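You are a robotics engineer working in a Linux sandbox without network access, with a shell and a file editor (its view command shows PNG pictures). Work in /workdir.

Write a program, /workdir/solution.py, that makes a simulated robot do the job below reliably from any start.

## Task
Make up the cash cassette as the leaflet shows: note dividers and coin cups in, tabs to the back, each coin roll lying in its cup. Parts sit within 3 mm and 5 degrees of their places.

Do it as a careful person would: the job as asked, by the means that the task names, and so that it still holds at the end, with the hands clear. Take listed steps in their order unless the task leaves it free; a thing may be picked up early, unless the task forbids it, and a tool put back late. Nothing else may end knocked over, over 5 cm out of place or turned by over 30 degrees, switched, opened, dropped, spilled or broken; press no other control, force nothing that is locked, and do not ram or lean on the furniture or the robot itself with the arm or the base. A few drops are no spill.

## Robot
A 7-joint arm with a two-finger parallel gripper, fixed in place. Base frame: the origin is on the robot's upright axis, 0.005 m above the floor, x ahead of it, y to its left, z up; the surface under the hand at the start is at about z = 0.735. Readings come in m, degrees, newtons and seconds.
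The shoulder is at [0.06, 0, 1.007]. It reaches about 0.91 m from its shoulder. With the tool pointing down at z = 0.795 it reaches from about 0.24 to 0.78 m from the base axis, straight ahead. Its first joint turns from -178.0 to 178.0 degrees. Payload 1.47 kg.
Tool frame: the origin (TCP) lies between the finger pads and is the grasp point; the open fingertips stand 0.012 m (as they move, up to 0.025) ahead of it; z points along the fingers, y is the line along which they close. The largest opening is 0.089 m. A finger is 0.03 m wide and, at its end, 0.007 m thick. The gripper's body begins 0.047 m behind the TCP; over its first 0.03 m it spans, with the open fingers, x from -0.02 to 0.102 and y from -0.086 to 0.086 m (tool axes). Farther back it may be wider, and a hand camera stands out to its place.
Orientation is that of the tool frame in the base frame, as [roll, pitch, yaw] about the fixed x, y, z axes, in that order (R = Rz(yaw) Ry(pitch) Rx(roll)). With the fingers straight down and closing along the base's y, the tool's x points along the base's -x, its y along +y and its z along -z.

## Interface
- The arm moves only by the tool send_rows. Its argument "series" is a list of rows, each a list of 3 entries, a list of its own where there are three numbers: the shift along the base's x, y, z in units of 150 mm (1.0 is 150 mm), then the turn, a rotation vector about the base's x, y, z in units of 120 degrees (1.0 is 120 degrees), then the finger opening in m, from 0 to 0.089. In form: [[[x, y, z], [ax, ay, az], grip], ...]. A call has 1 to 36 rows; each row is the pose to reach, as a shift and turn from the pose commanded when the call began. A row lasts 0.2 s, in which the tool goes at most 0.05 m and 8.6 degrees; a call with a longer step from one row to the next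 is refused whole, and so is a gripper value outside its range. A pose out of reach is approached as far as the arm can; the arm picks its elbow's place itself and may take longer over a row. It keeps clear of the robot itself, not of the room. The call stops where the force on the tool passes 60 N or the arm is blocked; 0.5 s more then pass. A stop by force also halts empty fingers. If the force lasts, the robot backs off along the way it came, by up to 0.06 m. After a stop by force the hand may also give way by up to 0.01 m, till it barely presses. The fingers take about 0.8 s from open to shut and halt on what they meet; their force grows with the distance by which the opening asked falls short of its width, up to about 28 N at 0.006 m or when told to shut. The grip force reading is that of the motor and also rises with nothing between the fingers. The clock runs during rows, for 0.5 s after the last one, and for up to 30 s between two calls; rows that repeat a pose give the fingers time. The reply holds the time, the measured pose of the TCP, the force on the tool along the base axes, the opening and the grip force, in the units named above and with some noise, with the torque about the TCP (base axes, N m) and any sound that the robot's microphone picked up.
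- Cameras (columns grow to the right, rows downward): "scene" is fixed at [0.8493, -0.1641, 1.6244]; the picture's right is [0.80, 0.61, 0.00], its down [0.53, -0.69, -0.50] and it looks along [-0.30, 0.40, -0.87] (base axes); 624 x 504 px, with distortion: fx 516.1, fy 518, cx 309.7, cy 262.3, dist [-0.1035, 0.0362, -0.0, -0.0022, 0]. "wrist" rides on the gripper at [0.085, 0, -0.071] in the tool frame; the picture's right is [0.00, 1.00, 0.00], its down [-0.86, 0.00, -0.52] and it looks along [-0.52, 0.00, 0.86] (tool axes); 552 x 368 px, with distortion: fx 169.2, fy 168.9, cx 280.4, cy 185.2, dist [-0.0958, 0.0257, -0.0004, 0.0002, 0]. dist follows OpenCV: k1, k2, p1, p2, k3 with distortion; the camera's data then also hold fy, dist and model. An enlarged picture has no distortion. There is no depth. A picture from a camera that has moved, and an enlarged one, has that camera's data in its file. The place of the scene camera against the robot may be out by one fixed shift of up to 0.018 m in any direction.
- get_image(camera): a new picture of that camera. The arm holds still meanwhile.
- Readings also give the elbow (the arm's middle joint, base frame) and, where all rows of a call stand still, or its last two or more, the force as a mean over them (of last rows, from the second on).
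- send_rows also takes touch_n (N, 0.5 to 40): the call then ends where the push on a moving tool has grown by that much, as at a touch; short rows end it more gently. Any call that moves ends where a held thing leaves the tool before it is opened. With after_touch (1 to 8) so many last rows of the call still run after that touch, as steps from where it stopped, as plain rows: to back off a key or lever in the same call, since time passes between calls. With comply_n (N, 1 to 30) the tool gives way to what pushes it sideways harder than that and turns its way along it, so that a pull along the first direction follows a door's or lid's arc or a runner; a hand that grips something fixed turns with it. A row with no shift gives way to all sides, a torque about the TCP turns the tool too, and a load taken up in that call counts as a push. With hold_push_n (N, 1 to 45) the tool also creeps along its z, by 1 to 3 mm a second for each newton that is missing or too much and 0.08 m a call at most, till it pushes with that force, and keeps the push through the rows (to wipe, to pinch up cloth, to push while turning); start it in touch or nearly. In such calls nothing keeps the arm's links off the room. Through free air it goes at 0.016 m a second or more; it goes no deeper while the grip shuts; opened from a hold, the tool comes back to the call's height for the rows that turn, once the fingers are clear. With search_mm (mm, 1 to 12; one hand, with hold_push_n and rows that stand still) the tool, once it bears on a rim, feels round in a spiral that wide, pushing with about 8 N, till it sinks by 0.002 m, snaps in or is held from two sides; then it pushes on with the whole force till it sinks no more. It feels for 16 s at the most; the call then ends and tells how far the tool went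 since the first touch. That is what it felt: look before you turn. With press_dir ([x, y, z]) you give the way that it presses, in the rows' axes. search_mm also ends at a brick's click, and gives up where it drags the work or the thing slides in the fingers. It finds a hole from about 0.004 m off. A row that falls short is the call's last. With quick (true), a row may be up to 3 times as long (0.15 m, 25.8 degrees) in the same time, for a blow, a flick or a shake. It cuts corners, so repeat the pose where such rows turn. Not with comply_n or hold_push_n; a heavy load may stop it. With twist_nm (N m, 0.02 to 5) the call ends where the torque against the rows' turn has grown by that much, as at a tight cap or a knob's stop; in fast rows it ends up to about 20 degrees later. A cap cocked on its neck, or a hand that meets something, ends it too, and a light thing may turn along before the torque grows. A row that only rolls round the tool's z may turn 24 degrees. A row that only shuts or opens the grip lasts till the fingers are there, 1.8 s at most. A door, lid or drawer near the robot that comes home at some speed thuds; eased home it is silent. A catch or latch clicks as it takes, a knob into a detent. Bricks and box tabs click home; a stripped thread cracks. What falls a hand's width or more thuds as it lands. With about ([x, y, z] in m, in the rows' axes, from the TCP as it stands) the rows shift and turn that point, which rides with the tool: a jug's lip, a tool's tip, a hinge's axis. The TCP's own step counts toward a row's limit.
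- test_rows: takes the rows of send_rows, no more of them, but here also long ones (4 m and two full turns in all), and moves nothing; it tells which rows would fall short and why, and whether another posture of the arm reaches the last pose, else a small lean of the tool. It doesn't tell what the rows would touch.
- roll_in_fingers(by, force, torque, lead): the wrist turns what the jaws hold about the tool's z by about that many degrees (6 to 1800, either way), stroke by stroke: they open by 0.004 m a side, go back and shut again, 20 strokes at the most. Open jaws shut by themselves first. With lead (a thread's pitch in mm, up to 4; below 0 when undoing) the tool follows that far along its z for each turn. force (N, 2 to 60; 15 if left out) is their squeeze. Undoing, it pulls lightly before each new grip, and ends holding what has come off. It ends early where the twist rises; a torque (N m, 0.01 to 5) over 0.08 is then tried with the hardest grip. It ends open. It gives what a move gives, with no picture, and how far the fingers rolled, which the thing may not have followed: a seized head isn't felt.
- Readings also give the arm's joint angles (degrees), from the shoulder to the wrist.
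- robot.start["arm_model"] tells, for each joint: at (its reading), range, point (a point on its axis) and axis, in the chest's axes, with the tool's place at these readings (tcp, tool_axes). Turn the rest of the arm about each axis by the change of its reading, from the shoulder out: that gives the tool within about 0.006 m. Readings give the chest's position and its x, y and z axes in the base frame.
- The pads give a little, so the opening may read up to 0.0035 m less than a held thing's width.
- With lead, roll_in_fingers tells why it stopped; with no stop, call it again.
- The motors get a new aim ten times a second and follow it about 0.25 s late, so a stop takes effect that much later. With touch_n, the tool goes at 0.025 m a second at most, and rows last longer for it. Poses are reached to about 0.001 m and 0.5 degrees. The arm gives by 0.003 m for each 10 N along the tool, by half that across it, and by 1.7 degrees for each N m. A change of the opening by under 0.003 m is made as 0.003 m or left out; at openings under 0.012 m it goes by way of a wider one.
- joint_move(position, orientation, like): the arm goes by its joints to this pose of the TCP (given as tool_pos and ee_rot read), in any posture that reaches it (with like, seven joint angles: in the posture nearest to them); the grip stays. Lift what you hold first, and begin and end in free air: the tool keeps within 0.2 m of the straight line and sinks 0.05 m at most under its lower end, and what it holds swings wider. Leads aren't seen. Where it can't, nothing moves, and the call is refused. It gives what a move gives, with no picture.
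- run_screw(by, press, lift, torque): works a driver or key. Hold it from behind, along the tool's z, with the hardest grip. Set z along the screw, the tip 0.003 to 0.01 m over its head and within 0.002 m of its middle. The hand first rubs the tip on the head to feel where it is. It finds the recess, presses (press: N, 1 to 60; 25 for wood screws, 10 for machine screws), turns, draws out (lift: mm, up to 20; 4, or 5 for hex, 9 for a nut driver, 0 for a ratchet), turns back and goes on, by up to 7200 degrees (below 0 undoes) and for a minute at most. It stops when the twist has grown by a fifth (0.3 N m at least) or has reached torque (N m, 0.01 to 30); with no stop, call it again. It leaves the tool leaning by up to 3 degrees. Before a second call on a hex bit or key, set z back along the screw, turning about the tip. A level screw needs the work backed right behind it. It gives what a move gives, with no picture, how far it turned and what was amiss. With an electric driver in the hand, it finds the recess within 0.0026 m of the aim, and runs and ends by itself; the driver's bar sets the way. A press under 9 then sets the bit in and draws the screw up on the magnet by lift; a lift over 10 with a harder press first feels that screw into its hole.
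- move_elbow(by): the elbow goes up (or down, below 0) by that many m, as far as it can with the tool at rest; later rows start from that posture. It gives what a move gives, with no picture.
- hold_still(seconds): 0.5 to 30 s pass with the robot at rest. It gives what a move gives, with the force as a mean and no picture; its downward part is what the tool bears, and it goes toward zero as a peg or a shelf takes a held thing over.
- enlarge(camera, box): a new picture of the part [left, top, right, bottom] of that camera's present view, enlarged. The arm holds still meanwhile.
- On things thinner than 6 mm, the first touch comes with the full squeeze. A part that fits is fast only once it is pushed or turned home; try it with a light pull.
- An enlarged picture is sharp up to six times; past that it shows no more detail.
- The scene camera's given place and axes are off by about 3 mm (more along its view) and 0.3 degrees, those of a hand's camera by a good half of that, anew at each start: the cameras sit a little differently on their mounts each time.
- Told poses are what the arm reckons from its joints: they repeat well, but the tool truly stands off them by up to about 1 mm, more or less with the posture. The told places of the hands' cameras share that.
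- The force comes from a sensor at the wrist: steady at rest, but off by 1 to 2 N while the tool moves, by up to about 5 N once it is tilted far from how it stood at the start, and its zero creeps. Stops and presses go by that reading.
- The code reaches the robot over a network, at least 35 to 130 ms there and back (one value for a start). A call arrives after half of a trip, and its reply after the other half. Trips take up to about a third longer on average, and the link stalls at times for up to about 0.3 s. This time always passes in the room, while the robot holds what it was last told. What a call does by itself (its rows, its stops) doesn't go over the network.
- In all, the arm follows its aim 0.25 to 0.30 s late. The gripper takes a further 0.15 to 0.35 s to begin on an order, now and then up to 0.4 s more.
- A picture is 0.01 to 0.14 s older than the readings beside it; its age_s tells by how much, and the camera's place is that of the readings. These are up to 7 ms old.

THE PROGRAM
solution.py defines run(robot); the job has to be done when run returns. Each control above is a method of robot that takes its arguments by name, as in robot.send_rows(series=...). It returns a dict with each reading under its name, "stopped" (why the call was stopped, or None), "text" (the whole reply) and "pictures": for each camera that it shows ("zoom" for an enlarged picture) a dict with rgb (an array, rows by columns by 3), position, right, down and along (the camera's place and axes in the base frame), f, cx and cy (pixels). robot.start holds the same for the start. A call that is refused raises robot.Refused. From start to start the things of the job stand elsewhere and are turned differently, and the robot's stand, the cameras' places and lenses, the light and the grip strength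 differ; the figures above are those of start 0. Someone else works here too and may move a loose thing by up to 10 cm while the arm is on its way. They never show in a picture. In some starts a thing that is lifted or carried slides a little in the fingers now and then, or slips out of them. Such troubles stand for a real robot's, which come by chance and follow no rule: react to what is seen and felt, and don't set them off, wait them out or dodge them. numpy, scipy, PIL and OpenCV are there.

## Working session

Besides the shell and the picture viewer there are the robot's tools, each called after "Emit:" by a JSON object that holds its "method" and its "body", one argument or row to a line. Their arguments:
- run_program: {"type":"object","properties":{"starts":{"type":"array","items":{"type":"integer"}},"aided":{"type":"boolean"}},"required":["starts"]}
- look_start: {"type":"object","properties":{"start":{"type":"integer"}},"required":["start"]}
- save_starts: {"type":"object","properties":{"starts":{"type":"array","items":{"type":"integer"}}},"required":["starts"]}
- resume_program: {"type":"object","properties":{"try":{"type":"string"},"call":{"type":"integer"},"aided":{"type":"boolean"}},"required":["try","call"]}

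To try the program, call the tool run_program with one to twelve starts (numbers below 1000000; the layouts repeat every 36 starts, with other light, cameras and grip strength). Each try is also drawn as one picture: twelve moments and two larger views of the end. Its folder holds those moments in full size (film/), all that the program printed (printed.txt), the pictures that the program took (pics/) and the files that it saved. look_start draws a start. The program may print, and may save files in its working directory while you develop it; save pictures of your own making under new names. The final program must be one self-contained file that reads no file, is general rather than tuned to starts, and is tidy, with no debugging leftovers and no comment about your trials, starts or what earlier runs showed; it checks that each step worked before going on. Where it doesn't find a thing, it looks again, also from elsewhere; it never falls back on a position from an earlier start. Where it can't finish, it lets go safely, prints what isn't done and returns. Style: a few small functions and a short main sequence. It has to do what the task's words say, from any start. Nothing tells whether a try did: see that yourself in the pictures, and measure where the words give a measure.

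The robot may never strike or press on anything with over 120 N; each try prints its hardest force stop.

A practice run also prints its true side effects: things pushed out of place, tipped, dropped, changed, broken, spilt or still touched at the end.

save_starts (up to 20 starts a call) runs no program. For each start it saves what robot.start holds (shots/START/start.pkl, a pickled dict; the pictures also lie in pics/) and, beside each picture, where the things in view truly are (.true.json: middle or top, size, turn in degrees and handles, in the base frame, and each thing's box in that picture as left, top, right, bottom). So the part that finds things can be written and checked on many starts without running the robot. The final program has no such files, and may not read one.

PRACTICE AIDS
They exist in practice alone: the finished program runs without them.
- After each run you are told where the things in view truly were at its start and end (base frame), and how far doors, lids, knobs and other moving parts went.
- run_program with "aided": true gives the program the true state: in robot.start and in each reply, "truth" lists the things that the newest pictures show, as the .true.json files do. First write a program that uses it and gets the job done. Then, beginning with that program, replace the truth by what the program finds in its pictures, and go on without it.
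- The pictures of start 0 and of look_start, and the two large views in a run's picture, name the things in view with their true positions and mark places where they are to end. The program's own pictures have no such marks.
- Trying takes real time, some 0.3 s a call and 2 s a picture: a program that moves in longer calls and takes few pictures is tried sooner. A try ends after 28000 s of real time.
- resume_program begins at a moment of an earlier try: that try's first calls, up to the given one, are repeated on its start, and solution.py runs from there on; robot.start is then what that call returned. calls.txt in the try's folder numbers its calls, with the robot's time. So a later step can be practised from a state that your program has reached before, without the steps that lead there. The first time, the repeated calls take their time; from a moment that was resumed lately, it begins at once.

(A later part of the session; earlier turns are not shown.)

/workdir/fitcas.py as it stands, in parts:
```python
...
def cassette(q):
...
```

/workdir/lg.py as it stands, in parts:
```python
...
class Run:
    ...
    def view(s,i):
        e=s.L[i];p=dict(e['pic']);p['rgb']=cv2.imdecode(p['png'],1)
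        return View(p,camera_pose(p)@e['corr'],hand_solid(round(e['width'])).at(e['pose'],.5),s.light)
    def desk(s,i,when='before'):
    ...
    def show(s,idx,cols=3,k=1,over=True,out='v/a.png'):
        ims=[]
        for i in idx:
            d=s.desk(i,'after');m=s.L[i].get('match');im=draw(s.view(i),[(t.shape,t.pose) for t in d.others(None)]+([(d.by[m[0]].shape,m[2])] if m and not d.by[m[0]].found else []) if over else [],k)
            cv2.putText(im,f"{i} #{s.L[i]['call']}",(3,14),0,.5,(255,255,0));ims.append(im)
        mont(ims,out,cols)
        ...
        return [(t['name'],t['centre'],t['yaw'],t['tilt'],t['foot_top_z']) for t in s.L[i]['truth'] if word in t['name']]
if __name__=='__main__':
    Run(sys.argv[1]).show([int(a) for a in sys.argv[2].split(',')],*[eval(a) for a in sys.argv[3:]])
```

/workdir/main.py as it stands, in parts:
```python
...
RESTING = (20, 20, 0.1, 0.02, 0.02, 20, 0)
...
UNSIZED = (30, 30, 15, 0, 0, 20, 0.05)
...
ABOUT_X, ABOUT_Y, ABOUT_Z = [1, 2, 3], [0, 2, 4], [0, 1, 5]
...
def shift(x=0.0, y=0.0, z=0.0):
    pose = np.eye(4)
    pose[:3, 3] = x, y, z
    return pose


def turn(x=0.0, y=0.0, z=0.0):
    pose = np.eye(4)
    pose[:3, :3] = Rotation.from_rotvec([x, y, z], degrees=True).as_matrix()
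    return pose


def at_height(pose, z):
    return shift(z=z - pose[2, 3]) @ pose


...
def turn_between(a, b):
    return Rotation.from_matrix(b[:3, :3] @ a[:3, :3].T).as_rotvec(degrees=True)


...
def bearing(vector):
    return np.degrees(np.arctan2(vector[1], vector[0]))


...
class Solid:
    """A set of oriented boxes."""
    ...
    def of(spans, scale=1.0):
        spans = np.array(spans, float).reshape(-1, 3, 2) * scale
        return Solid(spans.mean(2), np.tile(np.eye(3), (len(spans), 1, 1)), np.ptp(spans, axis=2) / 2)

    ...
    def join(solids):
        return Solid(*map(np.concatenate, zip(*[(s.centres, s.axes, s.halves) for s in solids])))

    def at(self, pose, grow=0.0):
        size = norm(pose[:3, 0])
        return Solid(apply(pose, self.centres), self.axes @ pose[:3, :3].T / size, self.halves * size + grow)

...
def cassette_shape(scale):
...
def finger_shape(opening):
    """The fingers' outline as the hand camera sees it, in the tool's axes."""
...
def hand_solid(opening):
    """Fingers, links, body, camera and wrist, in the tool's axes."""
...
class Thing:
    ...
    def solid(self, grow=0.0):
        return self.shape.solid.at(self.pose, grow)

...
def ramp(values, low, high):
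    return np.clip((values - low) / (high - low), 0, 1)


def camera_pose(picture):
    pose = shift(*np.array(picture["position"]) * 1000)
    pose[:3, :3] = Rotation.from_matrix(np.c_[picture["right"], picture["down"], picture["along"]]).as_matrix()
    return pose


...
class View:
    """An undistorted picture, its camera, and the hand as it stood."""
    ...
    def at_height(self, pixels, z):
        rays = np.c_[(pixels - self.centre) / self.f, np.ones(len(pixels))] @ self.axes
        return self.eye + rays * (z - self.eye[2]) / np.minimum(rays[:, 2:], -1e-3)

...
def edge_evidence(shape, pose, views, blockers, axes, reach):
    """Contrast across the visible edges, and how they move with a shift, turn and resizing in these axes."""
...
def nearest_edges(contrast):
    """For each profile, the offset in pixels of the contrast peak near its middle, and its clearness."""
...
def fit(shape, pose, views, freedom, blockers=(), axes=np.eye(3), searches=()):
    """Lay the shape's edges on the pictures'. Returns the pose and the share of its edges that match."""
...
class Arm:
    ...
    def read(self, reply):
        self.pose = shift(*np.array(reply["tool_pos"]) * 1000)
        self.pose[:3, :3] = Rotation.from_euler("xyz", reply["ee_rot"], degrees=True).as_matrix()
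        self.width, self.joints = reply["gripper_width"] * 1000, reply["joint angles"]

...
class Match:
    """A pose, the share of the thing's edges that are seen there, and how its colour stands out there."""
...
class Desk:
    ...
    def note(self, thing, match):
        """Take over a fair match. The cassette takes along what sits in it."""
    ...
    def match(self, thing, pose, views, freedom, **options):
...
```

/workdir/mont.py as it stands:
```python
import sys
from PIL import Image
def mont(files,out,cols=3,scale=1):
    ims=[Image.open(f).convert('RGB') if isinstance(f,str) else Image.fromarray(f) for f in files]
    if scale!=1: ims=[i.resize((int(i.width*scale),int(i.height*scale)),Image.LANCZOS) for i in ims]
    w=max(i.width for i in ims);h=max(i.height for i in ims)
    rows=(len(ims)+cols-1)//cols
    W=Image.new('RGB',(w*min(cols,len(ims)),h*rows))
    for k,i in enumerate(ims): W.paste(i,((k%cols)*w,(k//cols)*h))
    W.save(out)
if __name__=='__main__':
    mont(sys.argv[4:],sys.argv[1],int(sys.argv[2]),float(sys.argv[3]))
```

```bash
cd /workdir; cp main.py main_v7.py; python3 sm.py 026_start77 420 | cut -c1-460; python3 sm.py 026_start78 200; grep DESK runs/026_start77/printed.txt; for d in runs/026_*; do echo "## $d"; grep "^EXP " $d/printed.txt | sed 's/EXP //; s/ skew -\?[012]$//' | awk 'NF>5' | tr '\n' '|' | cut -c1-900; echo; done
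```

```text
##### 026_start77
  note divider 1 | T87; SHORT 4.2; p33 unsure note it 0.64/0.59
  note divider 2 | p41 unsure note it 0.61/0.61; p47 unsure note it 0.59/0.55; p53(3,53,38 n0.01)>S45/45 c7; p54 hover 0.49/0.67 [ 0.1 0. -0. 0. -0.2 0.2]; T192; SHORT 4.4; p59(28,-34,52 n0.01)>U46/45 c1; T221; T222; SHORT 46.0; T226; T227; SHORT 23.6
  note divider 3 | p70 hover 0.30/0.83 [ 0.7 -0. -0. 0. 0.4 -0. ]; p75 unsure note it 0.61/0.57; p76 hover 0.51/0.64 [ 0.6 0. 0. -0. 0.3 0.1]; T287; SHORT 2.5
  2 euro cup | p85 unsure note it 0.60/0.87; p86 hover 0.14/0.13 [ 0.1 0.5 -0. -0. -0. -0.2]; p86 hover 0.17/0.15 [10.4 -0.7 -0. 0. 0.1 6.8]; MOVED; p90 unsure note it 0.60/0.86; p92 unsure note cassette 0.56/1.00; T336; T337; SHORT 4.9; p93 lost note cassette 0.54/1.00; IT DOES NOT GO IN; p97 unsure note cassette 0.58/1.00; p101 unsure note cassette 0.58/1.00; T375; T376; SHORT 5.0; p102 unsure note cassette 0.57/1.00; T380
  1 euro cup | p108 lost note cassette 0.52/1.00; IT DOES NOT GO IN; p114 lost note cassette 0.53/1.00; IT DOES NOT GO IN; p120 lost note cassette 0.55/1.00; IT DOES NOT GO IN; p126 unsure note cassette 0.55/1.00
  50 cent cup | p132 unsure note it 0.62/0.88; p133 hover 0.55/0.87 [ 0.4 -0.2 -0. -0. -0. -0.1]; p134 lost note cassette 0.52/1.00; IT DOES NOT GO IN; p138 unsure note cassette 0.59/1.00; p142 unsure note it 0.58/0.88; p144 unsure note cassette 0.61/1.00
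  20 cent cup | p150 unsure note it 0.62/0.97; p151 hover 0.51/0.87 [ 0.4 0.2 0. -0. 0. 0.9]; p151 hover 0.55/0.97 [ 1.5 1.3 -0.1 0. -0. -1. ]
  10 cent cup | p158 unsure note it 0.60/0.90; T598; p164 unsure note it 0.60/0.91; p166 held 0.70/0.93 [ 0.2 0.2 -3.6 -0.6 -0.1 -0.2]; p166 unsure note cassette 0.63/1.00; T623; T624; SHORT 16.5; p167 held 0.76/0.93 [ 0.1 0.5 -3.3 0.4 -0. -0.1]; p167 unsure note cassette 0.61/1.00; p171 unsure note it 0.62/0.89
  2 cent cup | p183 unsure note it 0.64/0.84; p185 unsure note cassette 0.60/1.00; MISSED; [#704]SLIP
  2 euro roll | p200 unsure note cassette 0.63/1.00; [0.5 -1.5]t[0.1 -1.4]
  1 euro roll False [-293.6 121.6 -7.7 0.5 -0.1 -19.4] | p203 lost track 20 cent roll 0.54/0.91; p207 lost note cassette 0.47/1.00; IT DOES NOT GO IN; p213 lost note cassette 0.46/1.00; IT DOES NOT GO IN; p217 unsure note cassette 0.61/1.00; p221 lost note cassette 0.49/1.00; IT DOES NOT GO IN; p227 lost note cassette 0.45/1.00; IT DOES NOT GO IN; p233 lost note cassette 0.46/1.00; IT DOES NOT GO IN; p239 lost note cassette 0.46/1.00; IT DOES NOT GO IN; p2
  50 cent roll | p277 unsure note cassette 0.57/1.00; [-3.8 -0.5]t[-4.9 -1. ]; T1067; [2. -0.5]t[0.7 -0.7]
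  20 cent roll | p283 lost note cassette 0.50/1.00; IT DOES NOT GO IN; p287 unsure note cassette 0.64/1.00; p291 lost note cassette 0.52/1.00; IT DOES NOT GO IN; p295 unsure note cassette 0.60/1.00; p299 lost note cassette 0.53/1.00; IT DOES NOT GO IN; p303 unsure note cassette 0.57/1.00; p307 lost note cassette 0.52/1.00; IT DOES NOT GO IN; p311 unsure note cassette 0.61/1.00; p315 lost note cassette 0.45/1.00; IT DOES NOT GO IN; p3
  10 cent roll | p328 unsure note cassette 0.56/1.00; [-0.3 -0.6]t[0.7 -0.7]
  5 cent roll | p331 lost track cassette 0.55/1.00; p335 unsure note cassette 0.63/1.00; [-2.2 -1.2]t[-2.1 -0.8]; T1300; [0. 0.1]t[-0.7 0.7]
  2 cent roll False [ -75.4 -116.5 -8.1 0.4 -0. -0.8] | p339 lost track 1 cent roll 0.54/0.82; p345 lost note cassette 0.51/1.00; T1330; SHORT 1.0; IT DOES NOT GO IN; p349 unsure note cassette 0.59/1.00; p355 lost note cassette 0.48/1.00; IT DOES NOT GO IN; p359 unsure note cassette 0.61/1.00; p363 unsure note it 0.62/0.88; p365 lost note cassette 0.52/1.00; IT DOES NOT GO IN; p369 unsure note cassette 0.60/1.00; p371 lost track cassette 0.53/1.00; p379 lo
  1 cent roll | p453 unsure note cassette 0.56/1.00; [-2.5 -1.4]; T1695; [-2.2 0.6]; T1703; [0.2 0.6]
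  1 euro roll False [-301.2 125.3 -7.7 0.9 -0.1 -22.7] | p461 lost note cassette 0.54/1.00; IT DOES NOT GO IN; p467 lost note cassette 0.50/1.00; IT DOES NOT GO IN; p471 unsure note cassette 0.64/1.00; p475 lost note cassette 0.50/1.00; IT DOES NOT GO IN; p479 unsure note cassette 0.62/1.00; p483 lost note cassette 0.54/1.00; IT DOES NOT GO IN; p487 unsure note cassette 0.61/1.00; p491 lost note cassette 0.53/1.00; IT DOES NOT GO IN; p495 unsure note casse
  2 cent roll False [ -73.9 -117. -8. -0.3 -0. -0.6] | p548 lost note cassette 0.52/1.00; IT DOES NOT GO IN; p552 unsure note cassette 0.64/1.00; p556 unsure note it 0.64/0.87; p558 lost note cassette 0.54/1.00; IT DOES NOT GO IN; p566 lost note cassette 0.54/1.00; IT DOES NOT GO IN; p570 unsure note cassette 0.63/1.00; p576 lost note cassette 0.55/1.00; IT DOES NOT GO IN; p584 lost note cassette 0.54/1.00; IT DOES NOT GO IN; p592 lost note cassette 0.55/1
  Not done: 1 euro roll, 2 cent roll
##### 026_start78
  note divider 1 | T33; T34; SHORT 17.6; T38; T39; SHORT 34.9; T43; SHORT 17.0
  note divider 2 | T66; T67; SHORT 46.9; T71; T72; SHORT 22.7; T77; SHORT 3.7
  10 cent cup | p55(-292,176,14 n0.00)>U45/45 c1
  The cassette is made up.
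DESK 0.9351589235451875 737.5484415908688 [0.1 0.7 1.3] [48.6 43.3 43.9] 0.16223748 missing []
## runs/026_start125
10 c 0 5.8,-1.9 -5.5,-1.6 5.8,-1.6 -1.2,-1.4|2 ce 0 2.5,-0.8 4.5,-0.6 -7.0,-0.3 -1.0,-0.1|2 ce 1 2.0,4.2 1.8,4.2 1.2,2.4 1.0,2.2|2 ce 2 0.8,2.7 0.8,2.7 0.8,2.2|1 ce 0 -5.0,-1.3 -3.2,-1.1 -4.3,-0.8 -1.2,-0.6|

## runs/026_start71

## runs/026_start73
10 c 0 3.0,-1.4 2.2,0.3 1.0,0.6|2 ce 1 3.2,-0.6 -6.5,0.4 -1.8,0.4|

## runs/026_start75
20 c 1 -3.0,-0.2 -2.3,0.3 -0.2,0.3|5 ce 0 4.5,-1.3 -5.5,-0.0 -1.5,-0.0|5 ce 2 1.3,2.0 1.5,2.0 1.2,2.0 1.5,2.0 1.3,1.7|

## runs/026_start76
10 c 1 3.3,-0.3 -3.7,1.0 -5.5,0.5 -1.5,0.2|2 ce 1 3.2,-0.5 2.3,0.5 1.0,0.2|

## runs/026_start77
1 eu 0 the fingertips do not find its top skew 156|1 eu 1 the fingertips do not find its top skew 156|1 eu 2 the fingertips do not find its top skew 156|50 c 0 -4.5,0.3 2.2,-0.7 2.0,-0.2|20 c 1 4.0,-0.2 -2.5,-0.5 -1.0,0.5|20 c 2 2.5,-4.0 2.5,-0.7 0.2,0.0|5 ce 0 4.7,0.3 -3.3,0.1 -0.5,0.1|2 ce 0 the fingertips do not find its top|2 ce 1 the fingertips do not find its top|2 ce 2 the fingertips do not find its top|

## runs/026_start78
10 c 0 -4.0,-1.0 4.7,-0.0 1.5,-0.8|
```

```bash
cd /workdir && sed -n '/^class Light/,/^def shade_of/p' main.py; sed -n '/^@dataclass/,/^class Desk/p' main.py | sed -n '/^class Match/,/^class Desk/p'; sed -n '/    def note(self/,/    def make_ready/p' main.py; python3 lg.py 026_start77 207,345,331,47 2 1
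```

```text
class Light:
    """What grey looks like in the hand camera, and how saturated the table top is beside it."""

    def __init__(self):
        self.grey, self.table = np.ones(3, np.float32), 0.2

    def balance(self, view):
        brightness = view.rgb.max(2)
        self.grey = np.median(view.rgb[brightness <= np.percentile(brightness, 25)], axis=0) + 0.1

    def measure(self, view, cassette):
        inside = view.silhouette(cassette.solid())
        self.grey = np.median(view.rgb[inside], axis=0)
        table = np.median(view.rgb[view.silhouette(cassette.solid(120)) & ~inside], axis=0) / self.grey
        self.table = np.ptp(table) / table.max()


class View:
    """An undistorted picture, its camera, and the hand as it stood."""

    def __init__(self, picture, camera, hand, light):
        self.rgb = cv2.GaussianBlur(picture["rgb"].astype(np.float32), (0, 0), 0.7)
        self.tone = np.log(self.rgb + 30)
        self.tone += 0.8 * (self.tone - self.tone.mean(2, keepdims=True))
        self.eye, self.axes = camera[:3, 3], camera[:3, :3].T
        self.f, self.centre = picture["f"], np.array([picture["cx"], picture["cy"]])
        self.size, self.hand, self.light = np.array(self.rgb.shape[1::-1]), hand, light

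    def project(self, points):
        local = (points - self.eye) @ self.axes.T
        return local[..., :2] / np.maximum(local[..., 2:], 1) * self.f + self.centre

    def at_height(self, pixels, z):
        rays = np.c_[(pixels - self.centre) / self.f, np.ones(len(pixels))] @ self.axes
        return self.eye + rays * (z - self.eye[2]) / np.minimum(rays[:, 2:], -1e-3)

    def shows(self, points, blockers):
        pixels = self.project(points)
        shown = ((pixels > 4) & (pixels < self.size - 5)).all(1)
        shown[shown] = Solid.join([self.hand, *blockers]).depth(points[shown], self.eye) > 1
        return shown

    def hsv(self):
        hue, saturation, value = cv2.split(cv2.cvtColor(self.rgb / self.light.grey, cv2.COLOR_RGB2HSV))
        return np.array([wrap(hue), saturation, value / np.percentile(value[::4, ::4], 70)])

    def likeness(self, colour, pixels=None):
        """For these pixels or for all, from 0 to 1, how much each has this colour."""
        hue, saturation, value = self.hsv if pixels is None else self.hsv[:, pixels[:, 1], pixels[:, 0]]
        if colour in HUES:
            middle, spread, least = HUES[colour]
            return (ramp(abs(wrap(hue - middle)), spread, 0.7 * spread) * ramp(saturation, 0.8 * least, 1.1 * least)
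                    * ramp(value, 0.06, 0.12))
        if colour == "black":
            return ramp(value, 0.68, 0.52) * ramp(saturation, 0.35, 0.25)
        return ramp(saturation / self.light.table, 0.8, 0.6) * ramp(value, 0.12, 0.22)

    def silhouette(self, solid):
        mask = np.zeros(self.rgb.shape[:2], np.uint8)
        for corners in solid.corners().reshape(-1, 8, 3):
            if ((corners - self.eye) @ self.axes[2]).min() > 5:
                cv2.fillConvexPoly(mask, cv2.convexHull(self.project(corners).round().astype(np.int32)), 1)
        return mask > 0

    def pixels_on(self, solid):
        """At most about a thousand pixels, spread evenly over the solid."""
        mask = self.silhouette(solid)
        stride = 1 + int(np.sqrt(mask.sum() / 1200))
        return np.argwhere(mask[::stride, ::stride])[:, ::-1] * stride

    def across_edges(self, points, directions, reach):
        """Contrast at whole pixels across each edge, and the pixels it crosses per mm that its point moves."""
        pixels = self.project(points)
        along = unit(self.project(points + 0.1 * directions) - pixels)
        across = along[:, ::-1] * [-1, 1]
        line = pixels[:, None] + across[:, None] * np.arange(-reach - 0.5, reach + 1)[:, None]
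        line = np.clip([line + k * along[:, None] for k in (-1.5, 0, 1.5)], 0, self.size - 1)
        contrast = norm(np.diff(sample(self.tone, line).mean(0), axis=1), axis=2)
        inward = -((pixels - self.centre) * across).sum(1) / self.f
        depth = (points - self.eye) @ self.axes[2]
        return contrast, np.c_[across, inward] @ self.axes * (self.f / depth)[:, None]


def edge_evidence(shape, pose, views, blockers, axes, reach):
    """Contrast across the visible edges, and how they move with a shift, turn and resizing in these axes."""
    contrasts, slopes = [np.zeros((0, 2 * reach + 1))], [np.zeros((0, 7))]
    for view in views:
        points, directions = shape.edges(apply(inv(pose), view.eye))
        points, directions = apply(pose, points), directions @ pose[:3, :3].T
        shown = view.shows(points, blockers)
        if shown.any():
            contrast, lever = view.across_edges(points[shown], directions[shown], reach)
            arm = points[shown] - pose[:3, 3]
            contrasts.append(contrast)
            slopes.append(np.c_[lever @ axes, np.radians(np.cross(arm, lever) @ axes), (lever * arm).sum(1)])
    return np.vstack(contrasts), np.vstack(slopes)


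def best_jump(contrast, slopes, free):
    """The change of three pose values that lays the most edges on contrast."""
    reach = contrast.shape[1] // 2
    every = slice(None, None, 1 + len(slopes) // 300)
    steps = np.mgrid[(slice(-reach + 2, reach - 1),) * 3].reshape(3, -1).T
    jumps = steps / (abs(slopes[:, free]).max(0) + 1e-6)
    columns = np.clip(np.rint(slopes[every, free] @ jumps.T).astype(int) + reach, 0, 2 * reach)
    merit = np.take_along_axis((contrast / (contrast + 0.12))[every], columns, 1).mean(0)
    change = np.zeros(7)
    change[free] = jumps[np.argmax(merit - 0.0005 * norm(steps, axis=1))]
    return change


def nearest_edges(contrast):
    """For each profile, the offset in pixels of the contrast peak near its middle, and its clearness."""
    offsets = np.arange(1, contrast.shape[1] - 1) - contrast.shape[1] // 2
    left, middle, right = contrast[:, :-2], contrast[:, 1:-1], contrast[:, 2:]
    peaks = middle * ((middle >= left) & (middle > right))
    pick = np.arange(len(peaks)), (np.sqrt(peaks) * np.exp(-offsets ** 2 / 6)).argmax(1)
    fine = 0.5 * (left - right)[pick] / np.minimum((left + right - 2 * middle)[pick], -1e-6)
    return offsets[pick[1]] + np.clip(fine, -1, 1), ramp(peaks[pick], 0.012, 0.05)


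def fit(shape, pose, views, freedom, blockers=(), axes=np.eye(3), searches=()):
    """Lay the shape's edges on the pictures'. Returns the pose and the share of its edges that match."""
    freedom, total, support = np.array(freedom, float), np.zeros(7), 0.0
    for free in list(searches) + [None] * 6:
        contrast, slopes = edge_evidence(shape, pose, views, blockers, axes, 11 if free else 4)
        if len(contrast) < 25:
            return pose, 0.0
        if free:
            change = best_jump(contrast, slopes, free)
        else:
            offsets, clear = nearest_edges(contrast)
            support = np.mean(clear * ramp(abs(offsets), 1.5, 0.7))
            weights = clear / (1 + offsets ** 2) ** 2 * min(1.0, 150 / len(clear))
            scaled = slopes * freedom
            step = np.linalg.solve(scaled.T * weights @ scaled + np.eye(7), scaled.T @ (weights * offsets) - total)
            total, change = total + step, step * freedom
        moved = turn(*axes @ change[3:6]) @ pose @ np.diag([1 + change[6]] * 3 + [1])
        moved[:3, 3] = pose[:3, 3] + axes @ change[:3]
        pose = moved
    return pose, support


def prominence(thing, pose, views, others):
    """How much more of the thing's colour there is within its outline than just around it."""
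    inside, around = [[0]], [[0] * 30]
    for view in views:
        pixels = view.pixels_on(thing.shape.solid.at(pose, 10))
        lines, colour = view.at_height(pixels, 0), view.likeness(thing.colour, pixels)
        own = thing.shape.solid.at(pose).depth(lines, view.eye)
        front = Solid.join([view.hand] + [other.solid() for other in others]).depth(lines, view.eye)
        alike = Solid.join([view.hand] + [other.solid(1) for other in others if other.resembles(thing)])
        inside.append(colour[own < front])
        around.append(colour[np.isinf(own) & np.isinf(alike.depth(lines, view.eye))])
    return np.concatenate(inside).mean() - np.concatenate(around).mean()


def shade_of(thing, views):
class Match:
    """A pose, the share of the thing's edges that are seen there, and how its colour stands out there."""
    pose: np.ndarray
    support: float = 0.0
    prominence: float = 0.0

    def merit(self):
        return self.support * self.prominence

    def __gt__(self, other):
        return self.merit() > other.merit()

    def fair(self):
        return self.support > 0.55 and self.prominence > 0.3

    def sure(self):
        return self.support > 0.75 and self.prominence > 0.4


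class Desk:
    def note(self, thing, match):
        """Take over a fair match. The cassette takes along what sits in it."""
        thing.found = match.fair()
        if thing.found:
            riders = [part for part in self.parts if thing is self.cassette and self.near_seat(part, part.pose, 20, 20)]
            for part in riders:
                part.pose = match.pose @ inv(thing.pose) @ part.pose
            thing.pose = match.pose

    def match(self, thing, pose, views, freedom, **options):
        shape, others = thing.shape, self.others(thing)
        for part in filter(self.seated, self.parts if thing is self.cassette else []):
            shape = shape.plus(part.shape, part.seats[0])
            others.remove(part)
        pose, support = fit(shape, pose, views, freedom, [other.solid(0.7) for other in others], **options)
        if thing is self.cassette:
            return Match(pose, support, 1.0)
        return Match(shape.tidy(pose), support * self.room_for(thing, pose), prominence(thing, pose, views, others))

    def rematch(self, thing, pose, views, freedom=RESTING, search=ABOUT_Z, **options):
        """A match right at this pose, unless one a little way off is clearly better."""
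        near, far = (self.match(thing, pose, views, freedom, searches=[search] * count, **options) for count in (0, 2))
        return far if far.merit() > 1.05 * near.merit() else near

    def best_match(self, thing, guesses, views, freedom):
        """The best match at any of the guesses and their lookalikes."""
        return max((self.match(thing, guess @ change, views, freedom, searches=[ABOUT_Z] * 2)
                    for guess in guesses for change in thing.shape.lookalikes), default=Match(thing.pose))

    def patch(self, thing, view):
        """The thing's colour in a picture, but for where other things account for it."""
        alike = [other.solid(2) for other in self.others(thing) if other.resembles(thing)]
        return view.likeness(thing.colour) * ~view.silhouette(Solid.join([view.hand] + alike))

    def guesses(self, thing, views):
        """Upright poses on the patches of the thing's colour, the likeliest first."""
        found, distinct = [], []
        for view in views:
            found += upright_guesses(thing.shape, view, self.patch(thing, view), self.table + thing.rest)
        for pose, _ in sorted(found, key=lambda guess: -guess[1]):
            if not self.behind_leaflet(pose) and not any(close_to(pose, other, 8, 15) for other in distinct):
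                distinct.append(pose)
        return distinct[:8]

    def match_tumbled(self, part, near, views):
        """The best match in any orientation."""
        screens = [other.solid() for other in self.others(part)]
        patches = [self.patch(part, view) - np.where(view.silhouette(Solid.join([view.hand] + screens)), 0.15, 0.4)
                   for view in views]
        guesses = tumbled_guesses(part.shape, views, np.float32(patches), near[:3, 3], self.table)
        guesses += [shift(z=6) @ near @ turn(x, y) for x, y in ((0, 0), (12, 0), (-12, 0), (0, 20), (0, -20))]
        searches = [ABOUT_Y, ABOUT_X, ABOUT_Z] * 2
        return max(self.match(part, guess, views, LOOSE, axes=guess[:3, :3], searches=searches) for guess in guesses)

    def track(self, views, but):
        """Follow the things that all the views show, and note which of them are gone."""
        for thing in [self.cassette] + [part for part in self.parts if not self.near_seat(part, part.pose, 25, 20)]:
            if thing is but or not thing.found:
                continue
            blockers = [other.solid() for other in self.others(thing)]
            outlines = [apply(thing.pose, thing.shape.edges(apply(inv(thing.pose), view.eye))[0]) for view in views]
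            shown = min(view.shows(points, blockers).mean() for view, points in zip(views, outlines))
            if shown > (0.2 if thing is self.cassette else 0.7):
                match = self.match(thing, thing.pose, views, RESTING)
                self.note(thing, match if match.sure() else self.rematch(thing, thing.pose, views))

    def make_ready(self):
```

View /workdir/v/a.png

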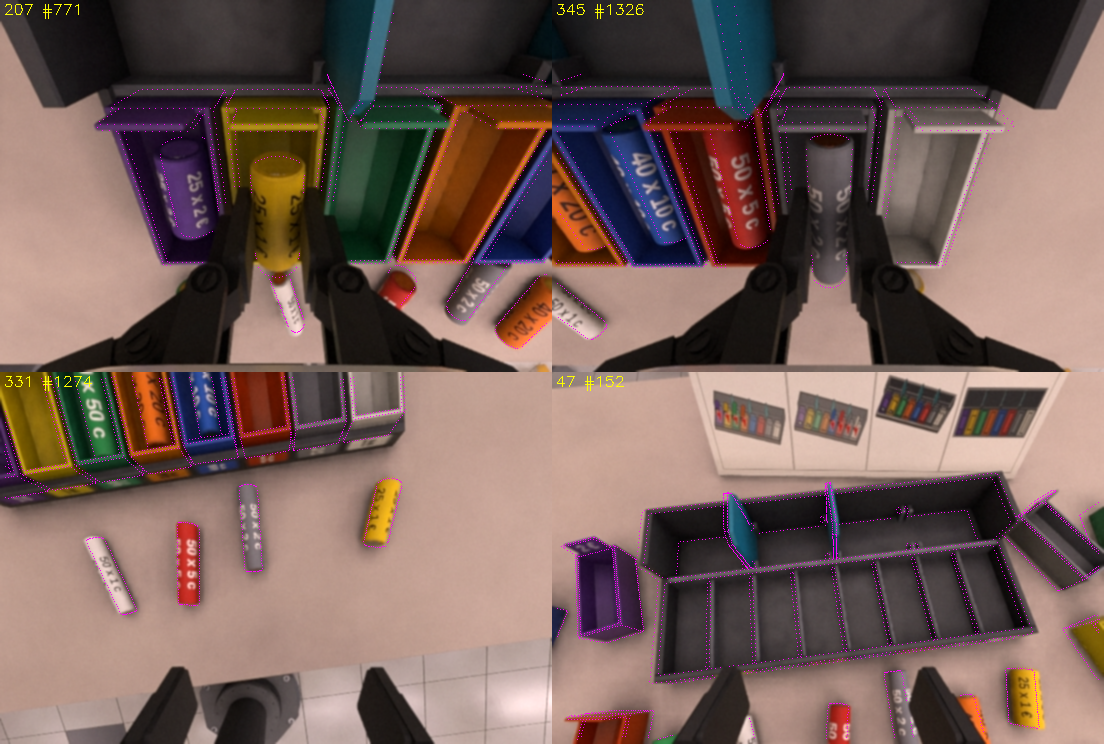

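```bash
cd /workdir && cat > t29.py <<'E'
from lg import *
import re
for d in sorted(glob.glob('runs/02[0-6]_start*')):
    if d.startswith(('runs/022','runs/024')): continue
    try: R=Run(d[5:])
    except Exception as e: continue
    t=open(d+'/printed.txt').read().split('EXPERIMENT')[0]
    s=np.array([float(x) for x in re.findall(r'(?:note|track) cassette (\d\.\d+)',t)])
    tr=next((x for e in R.L for x in e['truth'] or [] if 'cassette' in x['name']),None)
    c=next(e for e in R.L if e['before'])['before']['cassette'][0]
    extra=''
    if tr: 
        st=max(tr['size'])/0.42; extra='ds %.3f dpos %s'%(R.d['scale']-st,c[:3,3]-np.array(tr['centre'])*1000+[0,0,-2*st])
    if tr or np.median(s)<.78: print(d[5:],'%.3f'%R.d['scale'],R.L[5]['corr'][:3,3],'sup min %.2f med %.2f'%(s.min(),np.median(s)),extra)
E
OMP_NUM_THREADS=1 python3 t29.py
```

```text
020_start103 0.930 [-0.4  1.   2.7] sup min 0.46 med 0.74 
020_start105 0.996 [ 1.2 -0.2  0.6] sup min 0.54 med 0.71 
021_start108 1.012 [ 0.3  1.3 -0.9] sup min 0.63 med 0.76 
021_start115 1.070 [ 1.3  1.5 -1.5] sup min 0.63 med 0.74 
023_start118 1.074 [2.4 0.3 2.2] sup min 0.67 med 0.77 
023_start119 1.049 [1.9 1.9 1.2] sup min 0.55 med 0.67 
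025_start120 0.997 [0.4 1.1 1.4] sup min 0.71 med 0.85 ds -0.000 dpos [ 0.7  0.7 -0.5]
025_start125 1.039 [-0.1  0.9  0.3] sup min 0.69 med 0.83 ds 0.001 dpos [ 0.9  0.  -1.8]
025_start71 1.015 [ 0.9  2.2 -0.7] sup min 0.65 med 0.77 ds -0.001 dpos [-0.8  0.7 -1.4]
025_start72 1.014 [-0.1  1.9 -0. ] sup min 0.74 med 0.85 ds 0.002 dpos [ 1.2  0.3 -0.8]
025_start73 1.044 [0.8 2.2 3.3] sup min 0.78 med 0.86 ds 0.001 dpos [ 0.   0.8 -1. ]
025_start74 1.028 [-0.9  0.8  0.9] sup min 0.71 med 0.80 ds 0.001 dpos [-0.9  0.5 -1.4]
025_start75 1.059 [-0.2  1.   3.5] sup min 0.62 med 0.76 ds -0.000 dpos [ 1.8  1.8 -0.7]
025_start76 0.945 [1.2 0.8 0.5] sup min 0.60 med 0.75 ds -0.003 dpos [ 2.   1.3 -0.5]
026_start125 1.039 [-0.1  0.9  0.4] sup min 0.64 med 0.82 ds 0.001 dpos [ 0.9 -0.  -2. ]
026_start71 1.016 [ 0.9  2.2 -0.7] sup min 0.67 med 0.82 ds -0.001 dpos [-0.8  0.7 -0.5]
026_start73 1.044 [0.8 2.2 3.4] sup min 0.75 med 0.82 ds 0.001 dpos [-0.2  1.  -0.6]
026_start75 1.059 [-0.2  0.9  3.8] sup min 0.65 med 0.76 ds -0.000 dpos [ 1.9  1.9 -1.1]
026_start76 0.946 [1.2 0.8 0.7] sup min 0.61 med 0.74 ds -0.002 dpos [ 2.1  1.3 -0.9]
026_start77 0.935 [0.1 0.7 1.3] sup min 0.45 med 0.62 ds 0.007 dpos [ 1.4  0.7 -0.3]
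026_start78 0.924 [-0.6  0.   0.1] sup min 0.69 med 0.84 ds 0.001 dpos [-0.3 -1.1 -1.6]
```

```bash
cd /workdir && cat > t30.py <<'E'
from lg import *
def mk(R,i,corr):
    e=R.L[i];p=dict(e['pic']);p['rgb']=cv2.imdecode(p['png'],1)
    return View(p,camera_pose(p)@corr,hand_solid(round(e['width'])).at(e['pose'],.5),R.light)
def setcam(v,cam): v.eye,v.axes=cam[:3,3],cam[:3,:3].T
def joint(R,rot=0.25,foc=0,its=8):
    n=next(i for i,e in enumerate(R.L) if not np.allclose(e['corr'],np.eye(4)))
    corr=R.L[n]['corr'].copy();idx=list(range(n-1,n+6));V=[mk(R,i,corr) for i in idx];V[0].hand=Solid.of([])
    pose=R.d['middle']@np.diag([R.d['scale']]*3+[1])@shift(z=30);sh=cassette_shape(1.0)
    free=np.array([30,30,15,0,0,20,.05,5,5,5,rot,rot,rot]);total=np.zeros(13)
    for it in range(its):
        A=np.eye(13);b=-total;sup=[]
        for k,(i,v) in enumerate(zip(idx,V)):
            setcam(v,camera_pose(R.L[i]['pic'])@corr)
            s,q=(sh,pose) if k else (finger_shape(R.L[i]['width']),R.L[i]['pose'])
            c,sl=edge_evidence(s,q,[v],[],np.eye(3),4)
            if len(c)<25: continue
            off,clear=nearest_edges(c);sup.append(np.mean(clear*ramp(abs(off),1.5,.7)))
            w=clear/(1+off**2)**2*min(1,150/len(clear))
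            J=np.c_[sl*(k>0),-sl[:,:3]@v.axes.T,-(sl[:,3:6]+np.radians(np.cross(q[:3,3]-v.eye,sl[:,:3])))@v.axes.T]*free
            A=A+J.T*w@J;b=b+J.T@(w*off)
        st=np.linalg.solve(A,b);total=total+st;ch=st*free
        m=turn(*ch[3:6])@pose@np.diag([1+ch[6]]*3+[1]);m[:3,3]=pose[:3,3]+ch[:3];pose=m
        corr=corr@shift(*ch[7:10])@turn(*ch[10:])
    return pose,corr,np.array(sup)
def later(R,pose,corr,n=12):
    idx=[i for i,e in enumerate(R.L) if e.get('match') and e['before'] and e['before']['cassette'][1] and not e['before'][e['match'][0]][1]]
    out=[];old=R.d['scale'];R.d['scale']=norm(pose[:3,0])
    for i in idx[::max(1,len(idx)//n)]:
        d=R.desk(i);v=mk(R,i,corr);m=R.L[i]['match'];v.hand=Solid.join([v.hand,d.by[m[0]].shape.solid.at(m[2],.7)])
        d.note(d.cassette,Match(at_height(d.cassette.pose,pose[2,3]),1,1))
        out.append(d.match(d.cassette,d.cassette.pose,[v],RESTING).support)
    R.d['scale']=old;return np.array(out)
if __name__=='__main__':
  np.set_printoptions(precision=2)
  for name in sys.argv[1:]:
    R=Run(name);tr=next((x for e in R.L for x in e['truth'] or [] if 'cassette' in x['name']),None)
    for rot in (0,.25):
        pose,corr,sup=joint(R,rot);L=later(R,pose,corr);extra=''
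        if tr: st=max(tr['size'])/0.42; extra='ds %.3f dpos %s'%(norm(pose[:3,0])-st,(pose[:3,3]-np.array(tr['centre'])*1000+[0,0,-2*st]).round(1))
        print(name[-3:],corr[:3,3].round(1),turn_between(np.eye(4),corr),'f %.2f ov %.2f'%(sup[0],sup[1:].mean()),'later %.2f %.2f'%(L.min(),L.mean()),extra)
E
export OMP_NUM_THREADS=1; python3 t30.py 026_start77 026_start76 026_start75 026_start78 026_start71 > /tmp/a & python3 t30.py 023_start119 020_start105 020_start103 025_start120 025_start72 > /tmp/b; wait; cat /tmp/a /tmp/b
```

```text
t77 [0.1 0.6 1.4] [0. 0. 0.] f 0.96 ov 0.63 later 0.31 0.41 ds 0.006 dpos [ 1.4  0.6 -0.2]
t77 [0.1 0.3 1.6] [-0.15 -0.02 -0.05] f 0.95 ov 0.63 later 0.29 0.39 ds 0.007 dpos [ 0.7  0.8 -1. ]
t76 [1.2 1.  0.3] [0. 0. 0.] f 0.87 ov 0.88 later 0.38 0.72 ds -0.002 dpos [ 1.8  1.4 -0.6]
t76 [1.3 0.8 0.3] [-0.09 -0.05  0.01] f 0.87 ov 0.89 later 0.49 0.73 ds -0.002 dpos [ 1.3  1.3 -0.9]
t75 [-0.2  1.1  3.4] [0. 0. 0.] f 0.94 ov 0.87 later 0.57 0.74 ds -0.000 dpos [ 1.7  1.7 -0.6]
t75 [-0.4  0.7  3.5] [-0.2   0.05 -0.07] f 0.93 ov 0.91 later 0.45 0.68 ds 0.000 dpos [ 1.   1.4 -1.3]
t78 [-0.6  0.1 -0.1] [0. 0. 0.] f 0.99 ov 0.89 later 0.47 0.65 ds 0.000 dpos [-0.3 -1.3 -1.4]
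t78 [-0.8  0.6 -0.3] [ 0.28  0.1  -0.01] f 0.99 ov 0.93 later 0.71 0.83 ds -0.000 dpos [ 0.8 -1.  -0.4]
t71 [ 0.9  2.3 -1. ] [0. 0. 0.] f 0.99 ov 0.81 later 0.56 0.80 ds -0.001 dpos [-0.9  0.4 -0.1]
t71 [ 0.4  2.4 -1.2] [ 0.07  0.25 -0.11] f 0.99 ov 0.95 later 0.51 0.81 ds -0.002 dpos [-0.4 -0.  -0. ]
119 [1.9 2.1 0.6] [0. 0. 0.] f 0.91 ov 0.83 later 0.48 0.64 
119 [2.  1.8 0.7] [-0.17 -0.01  0.06] f 0.91 ov 0.85 later 0.50 0.68 
105 [1.2 0.2 0.2] [0. 0. 0.] f 0.91 ov 0.86 later 0.44 0.70 
105 [ 1.1 -0.5  0.7] [-0.18  0.05 -0.16] f 0.87 ov 0.92 later 0.43 0.67 
103 [-0.5  1.3  2.4] [0. 0. 0.] f 0.94 ov 0.84 later 0.60 0.73 
103 [-0.5  0.9  2.6] [-0.08  0.09  0.23] f 0.92 ov 0.94 later 0.61 0.72 
120 [0.4 1.2 1.3] [0. 0. 0.] f 0.99 ov 0.90 later 0.51 0.83 ds -0.000 dpos [ 0.6  0.6 -0.5]
120 [0.4 1.5 1.2] [0.17 0.03 0.04] f 0.99 ov 0.90 later 0.58 0.81 ds -0.001 dpos [1.5 0.6 0.1]
t72 [-0.1  1.9 -0.2] [0. 0. 0.] f 0.99 ov 0.88 later 0.66 0.81 ds 0.002 dpos [ 1.1  0.4 -0.7]
t72 [ 0.1  2.  -0.3] [ 0.05 -0.06  0.14] f 0.99 ov 0.93 later 0.67 0.81 ds 0.001 dpos [ 1.4  0.2 -0.5]
```

```bash
cd /workdir && cat > t31.py <<'E'
from t30 import *
np.set_printoptions(precision=2)
R=Run('026_start77');print(joint(R)[2]);V=[R.view(i) for i in range(2,8)]
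tr=next(x for e in R.L for x in e['truth'] or [] if 'cassette' in x['name']);print(tr)
sh=cassette_shape(1.0)
for s in (.92,.925,.928,.932,.935,.94):
  for dz in (0,):
    pose=R.d['middle']@np.diag([s]*3+[1])@shift(z=30+dz)
    for k in range(3):
        pose,sup=fit(sh,pose,V,UNSIZED,axes=R.d['middle'][:3,:3])
    print(s,'%.3f %.2f'%(norm(pose[:3,0]),sup),pose[:3,3],bearing(pose[:3,0]))
R.show([2,3,4,5,6,7],3,1)
E
python3 t31.py
```

```text
[0.95 0.33 0.53 0.71 0.68 0.94 0.6 ]
{'name': 'cash cassette', 'centre': [0.612, 0.371, 0.764], 'size': [0.39, 0.18, 0.052], 'yaw': -48.0, 'tilt': 0, 'foot_top_z': [0.738, 0.79]}
0.92 0.934 0.71 [613.48 371.35 765.9 ] -48.18142454545832
0.925 0.935 0.72 [613.41 371.54 765.69] -48.193161542812234
0.928 0.935 0.72 [613.4  371.57 765.66] -48.1932858151814
0.932 0.935 0.72 [613.39 371.61 765.63] -48.19299793073876
0.935 0.935 0.72 [613.38 371.66 765.59] -48.194216470474586
0.94 0.936 0.72 [613.37 371.7  765.55] -48.190229308039335
```

View /workdir/v/a.png

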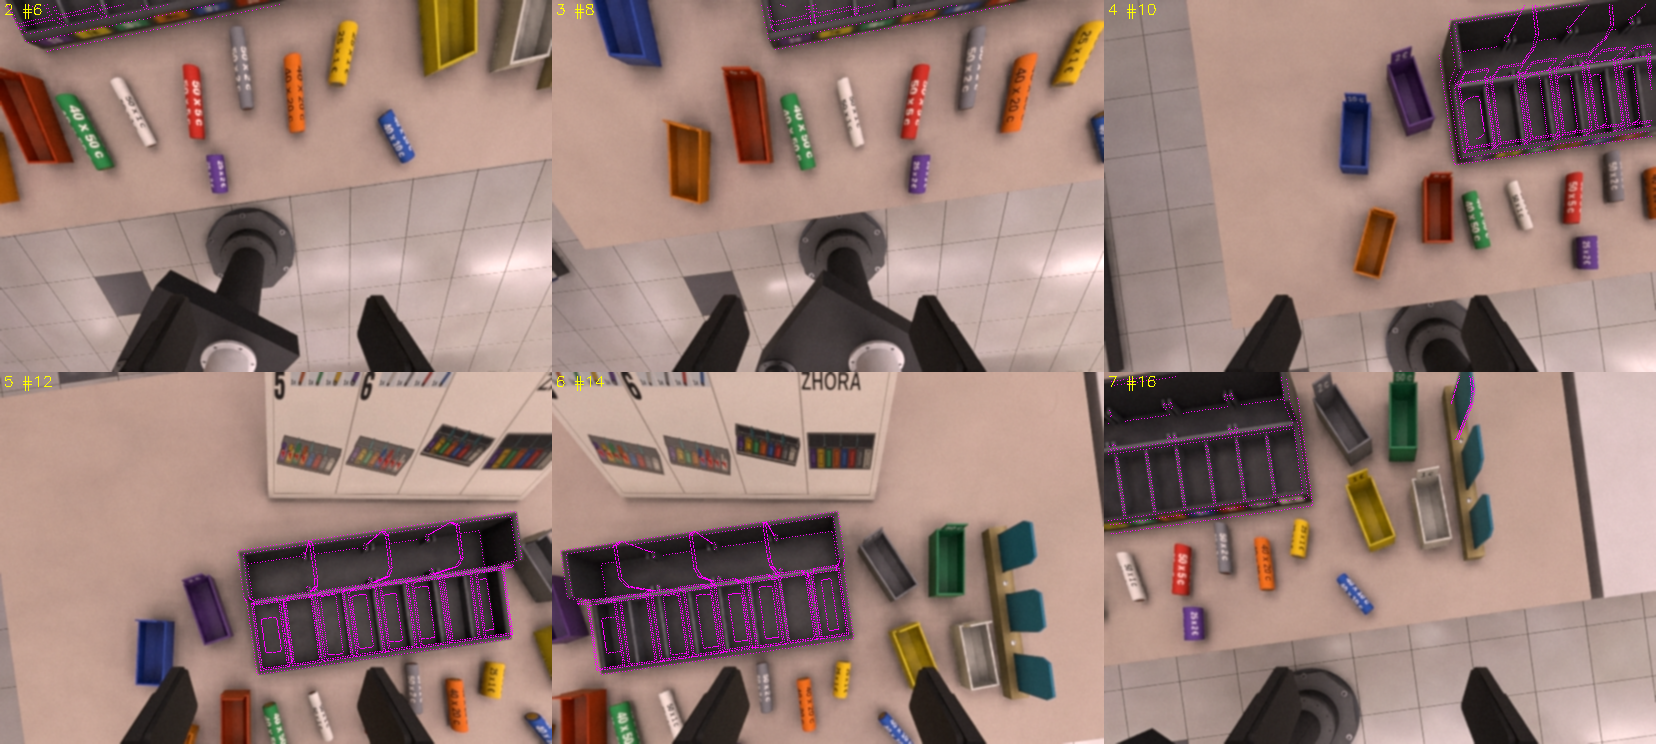

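```bash
cd /workdir && cat > t31.py <<'E'
from t30 import *
np.set_printoptions(precision=1)
for name in sys.argv[1:]:
    R=Run(name)
    tr=next(x for e in R.L for x in e['truth'] or [] if 'cassette' in x['name']);st=max(tr['size'])/.42
    sh=cassette_shape(st);p0=at_height(R.d['middle'],tr['foot_top_z'][0]*1000+30*st)
    print(name,[k for k in R.L[2]['pic'] if k!='png'])
    for i in range(2,8):
        v=R.view(i);e=R.L[i]
        p,s=fit(sh,p0,[v],(20,20,0,0,0,5,0),searches=[ABOUT_Z]);q,s2=fit(sh,p,[v],(20,20,10,0,0,5,0));q,s2=fit(sh,q,[v],(20,20,10,0,0,5,0))
        print(i,'%.2f'%s,rel(p0,p)[[0,1,5]],'%.2f'%s2,rel(p0,q)[[0,1,2,5]],'moved',((e['pose']-R.L[i-1]['pose'])[:3,3]@p0[:3,:3]).round(),'pose-aim',(e['pose']-e['aim'])[:3,3]@p0[:3,:3],e['pic'].get('age_s'))
E
python3 t31.py 026_start77 026_start73; head -22 runs/026_start77/printed.txt | cut -c1-120 | sed 's/F=.*//'
```

```text
026_start77 ['position', 'right', 'down', 'along', 'f', 'cx', 'cy', 'age_s']
2 0.69 [-2.2  2.3  0.3] 0.69 [-8.5  6.2 -8.   0.2] moved [  66. -202.  137.] pose-aim [-0.1 -0.7  0.7] 0.027
3 0.75 [-0.5  0.5  0.5] 0.73 [-0.4 -0.8  3.5  0.5] moved [-219.   30.   -0.] pose-aim [-0.8 -0.5  0.3] 0.032
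4 0.88 [ 3.8  0.2 -0. ] 0.95 [ 2.8 -1.2  2.   0.1] moved [-186.   36.  -26.] pose-aim [-0.5 -0.8 -0.3] 0.044
5 0.77 [ 2.1 -0.8  0.1] 0.97 [ 1.6 -1.3  3.   0. ] moved [179. 198.   0.] pose-aim [ 0.2 -0.3 -0.1] 0.022
6 0.89 [0.4 0.9 0.1] 0.98 [1.7 0.1 2.4 0.1] moved [317. -44.  -0.] pose-aim [ 0.4 -0.4 -0.4] 0.02
7 0.87 [0.5 4.7 0.2] 0.95 [1.8 2.6 2.3 0.3] moved [ 118. -238.    1.] pose-aim [-0.2 -0.3  0.4] 0.049
026_start73 ['position', 'right', 'down', 'along', 'f', 'cx', 'cy', 'age_s']
2 0.84 [ 1.6 -0.8 -0.1] 0.84 [ 0.7 -0.  -1.7 -0.1] moved [  38. -198.  135.] pose-aim [ 0.1 -0.5 -0.5] 0.048
3 0.83 [-0.1 -1.5  0. ] 0.84 [-0.1 -1.1 -1.1  0.1] moved [-215.   50.    0.] pose-aim [-0.6 -0.  -0.5] 0.022
4 0.92 [-0.8 -1.9 -0. ] 0.97 [ 0.9 -0.7 -1.9 -0.1] moved [-182.   54.  -26.] pose-aim [ 0.3  0.4 -0.4] 0.045
5 0.98 [-0.5 -0.5 -0.1] 0.98 [-0.2 -0.4 -0.7 -0.1] moved [195. 180.   1.] pose-aim [-0.8 -0.3  0.2] 0.048
6 0.98 [ 0.2  0.4 -0.1] 0.98 [ 0.1  0.5 -0.2 -0.1] moved [312. -72.  -0.] pose-aim [-0.7 -0.3  0.1] 0.035
7 0.92 [ 1.   0.5 -0.1] 0.93 [ 0.2  1.7 -1.2 -0.1] moved [  98. -248.   -0.] pose-aim [ 0.5 -0.5  0. ] 0.037
  #1 joint_move n=0  t=3.5 p=[ 398.8  190.8 1054.8] 
  #2 PIC 0 pose-aim [-0.3  0.3  0.5 -0.   0.1 -0.1]
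  #3 send_rows n=7  t=7.0 p=[519.3 287.8 875.2] 
        err [ 0.2  0.2 -0.2 -0.1 -0.1 -0.1]
  #4 PIC 1 pose-aim [-0.1  0.2  0.  -0.1  0.  -0.1]
  #5 send_rows n=8  t=9.2 p=[ 412.6  104.4 1011.4] 
        err [-0.5 -0.4  0.2  0.2 -0.1 -0. ]
  #6 PIC 2 pose-aim [-0.6 -0.4  0.7  0.1  0.  -0. ]
  #7 send_rows n=7  t=11.2 p=[ 289.5  287.6 1010.9] 
        err [-0.7  0.2 -0.3  0.1  0.1  0.1]
  #8 PIC 3 pose-aim [-0.9  0.3  0.3  0.1  0.2 -0. ]
  #9 send_rows n=6  t=13.3 p=[192.3 451.1 984.4] 
        err [-0.7  0.2 -1.   0.2  0.  -0.1]
  #10 PIC 4 pose-aim [-0.9 -0.1 -0.3  0.2  0.1 -0.1]
  #11 send_rows n=8  t=15.7 p=[459.8 449.  984.9] 
        err [ 0.5 -0.3 -0.5  0.1 -0.1 -0.1]
  #12 PIC 5 pose-aim [-0.1 -0.3 -0.1  0.   0.  -0.1]
  #13 send_rows n=10  t=18.4 p=[638.2 183.2 984.6] 
        err [ 0.3 -0.6 -0.8  0.1 -0.1 -0. ]
  #14 PIC 6 pose-aim [-0.  -0.5 -0.4 -0.   0.1 -0.1]
  #15 send_rows n=8  t=20.6 p=[538.7 -63.4 985.5] 
        err [-0.4  0.1  0.1  0.  -0.2  0. ]
```

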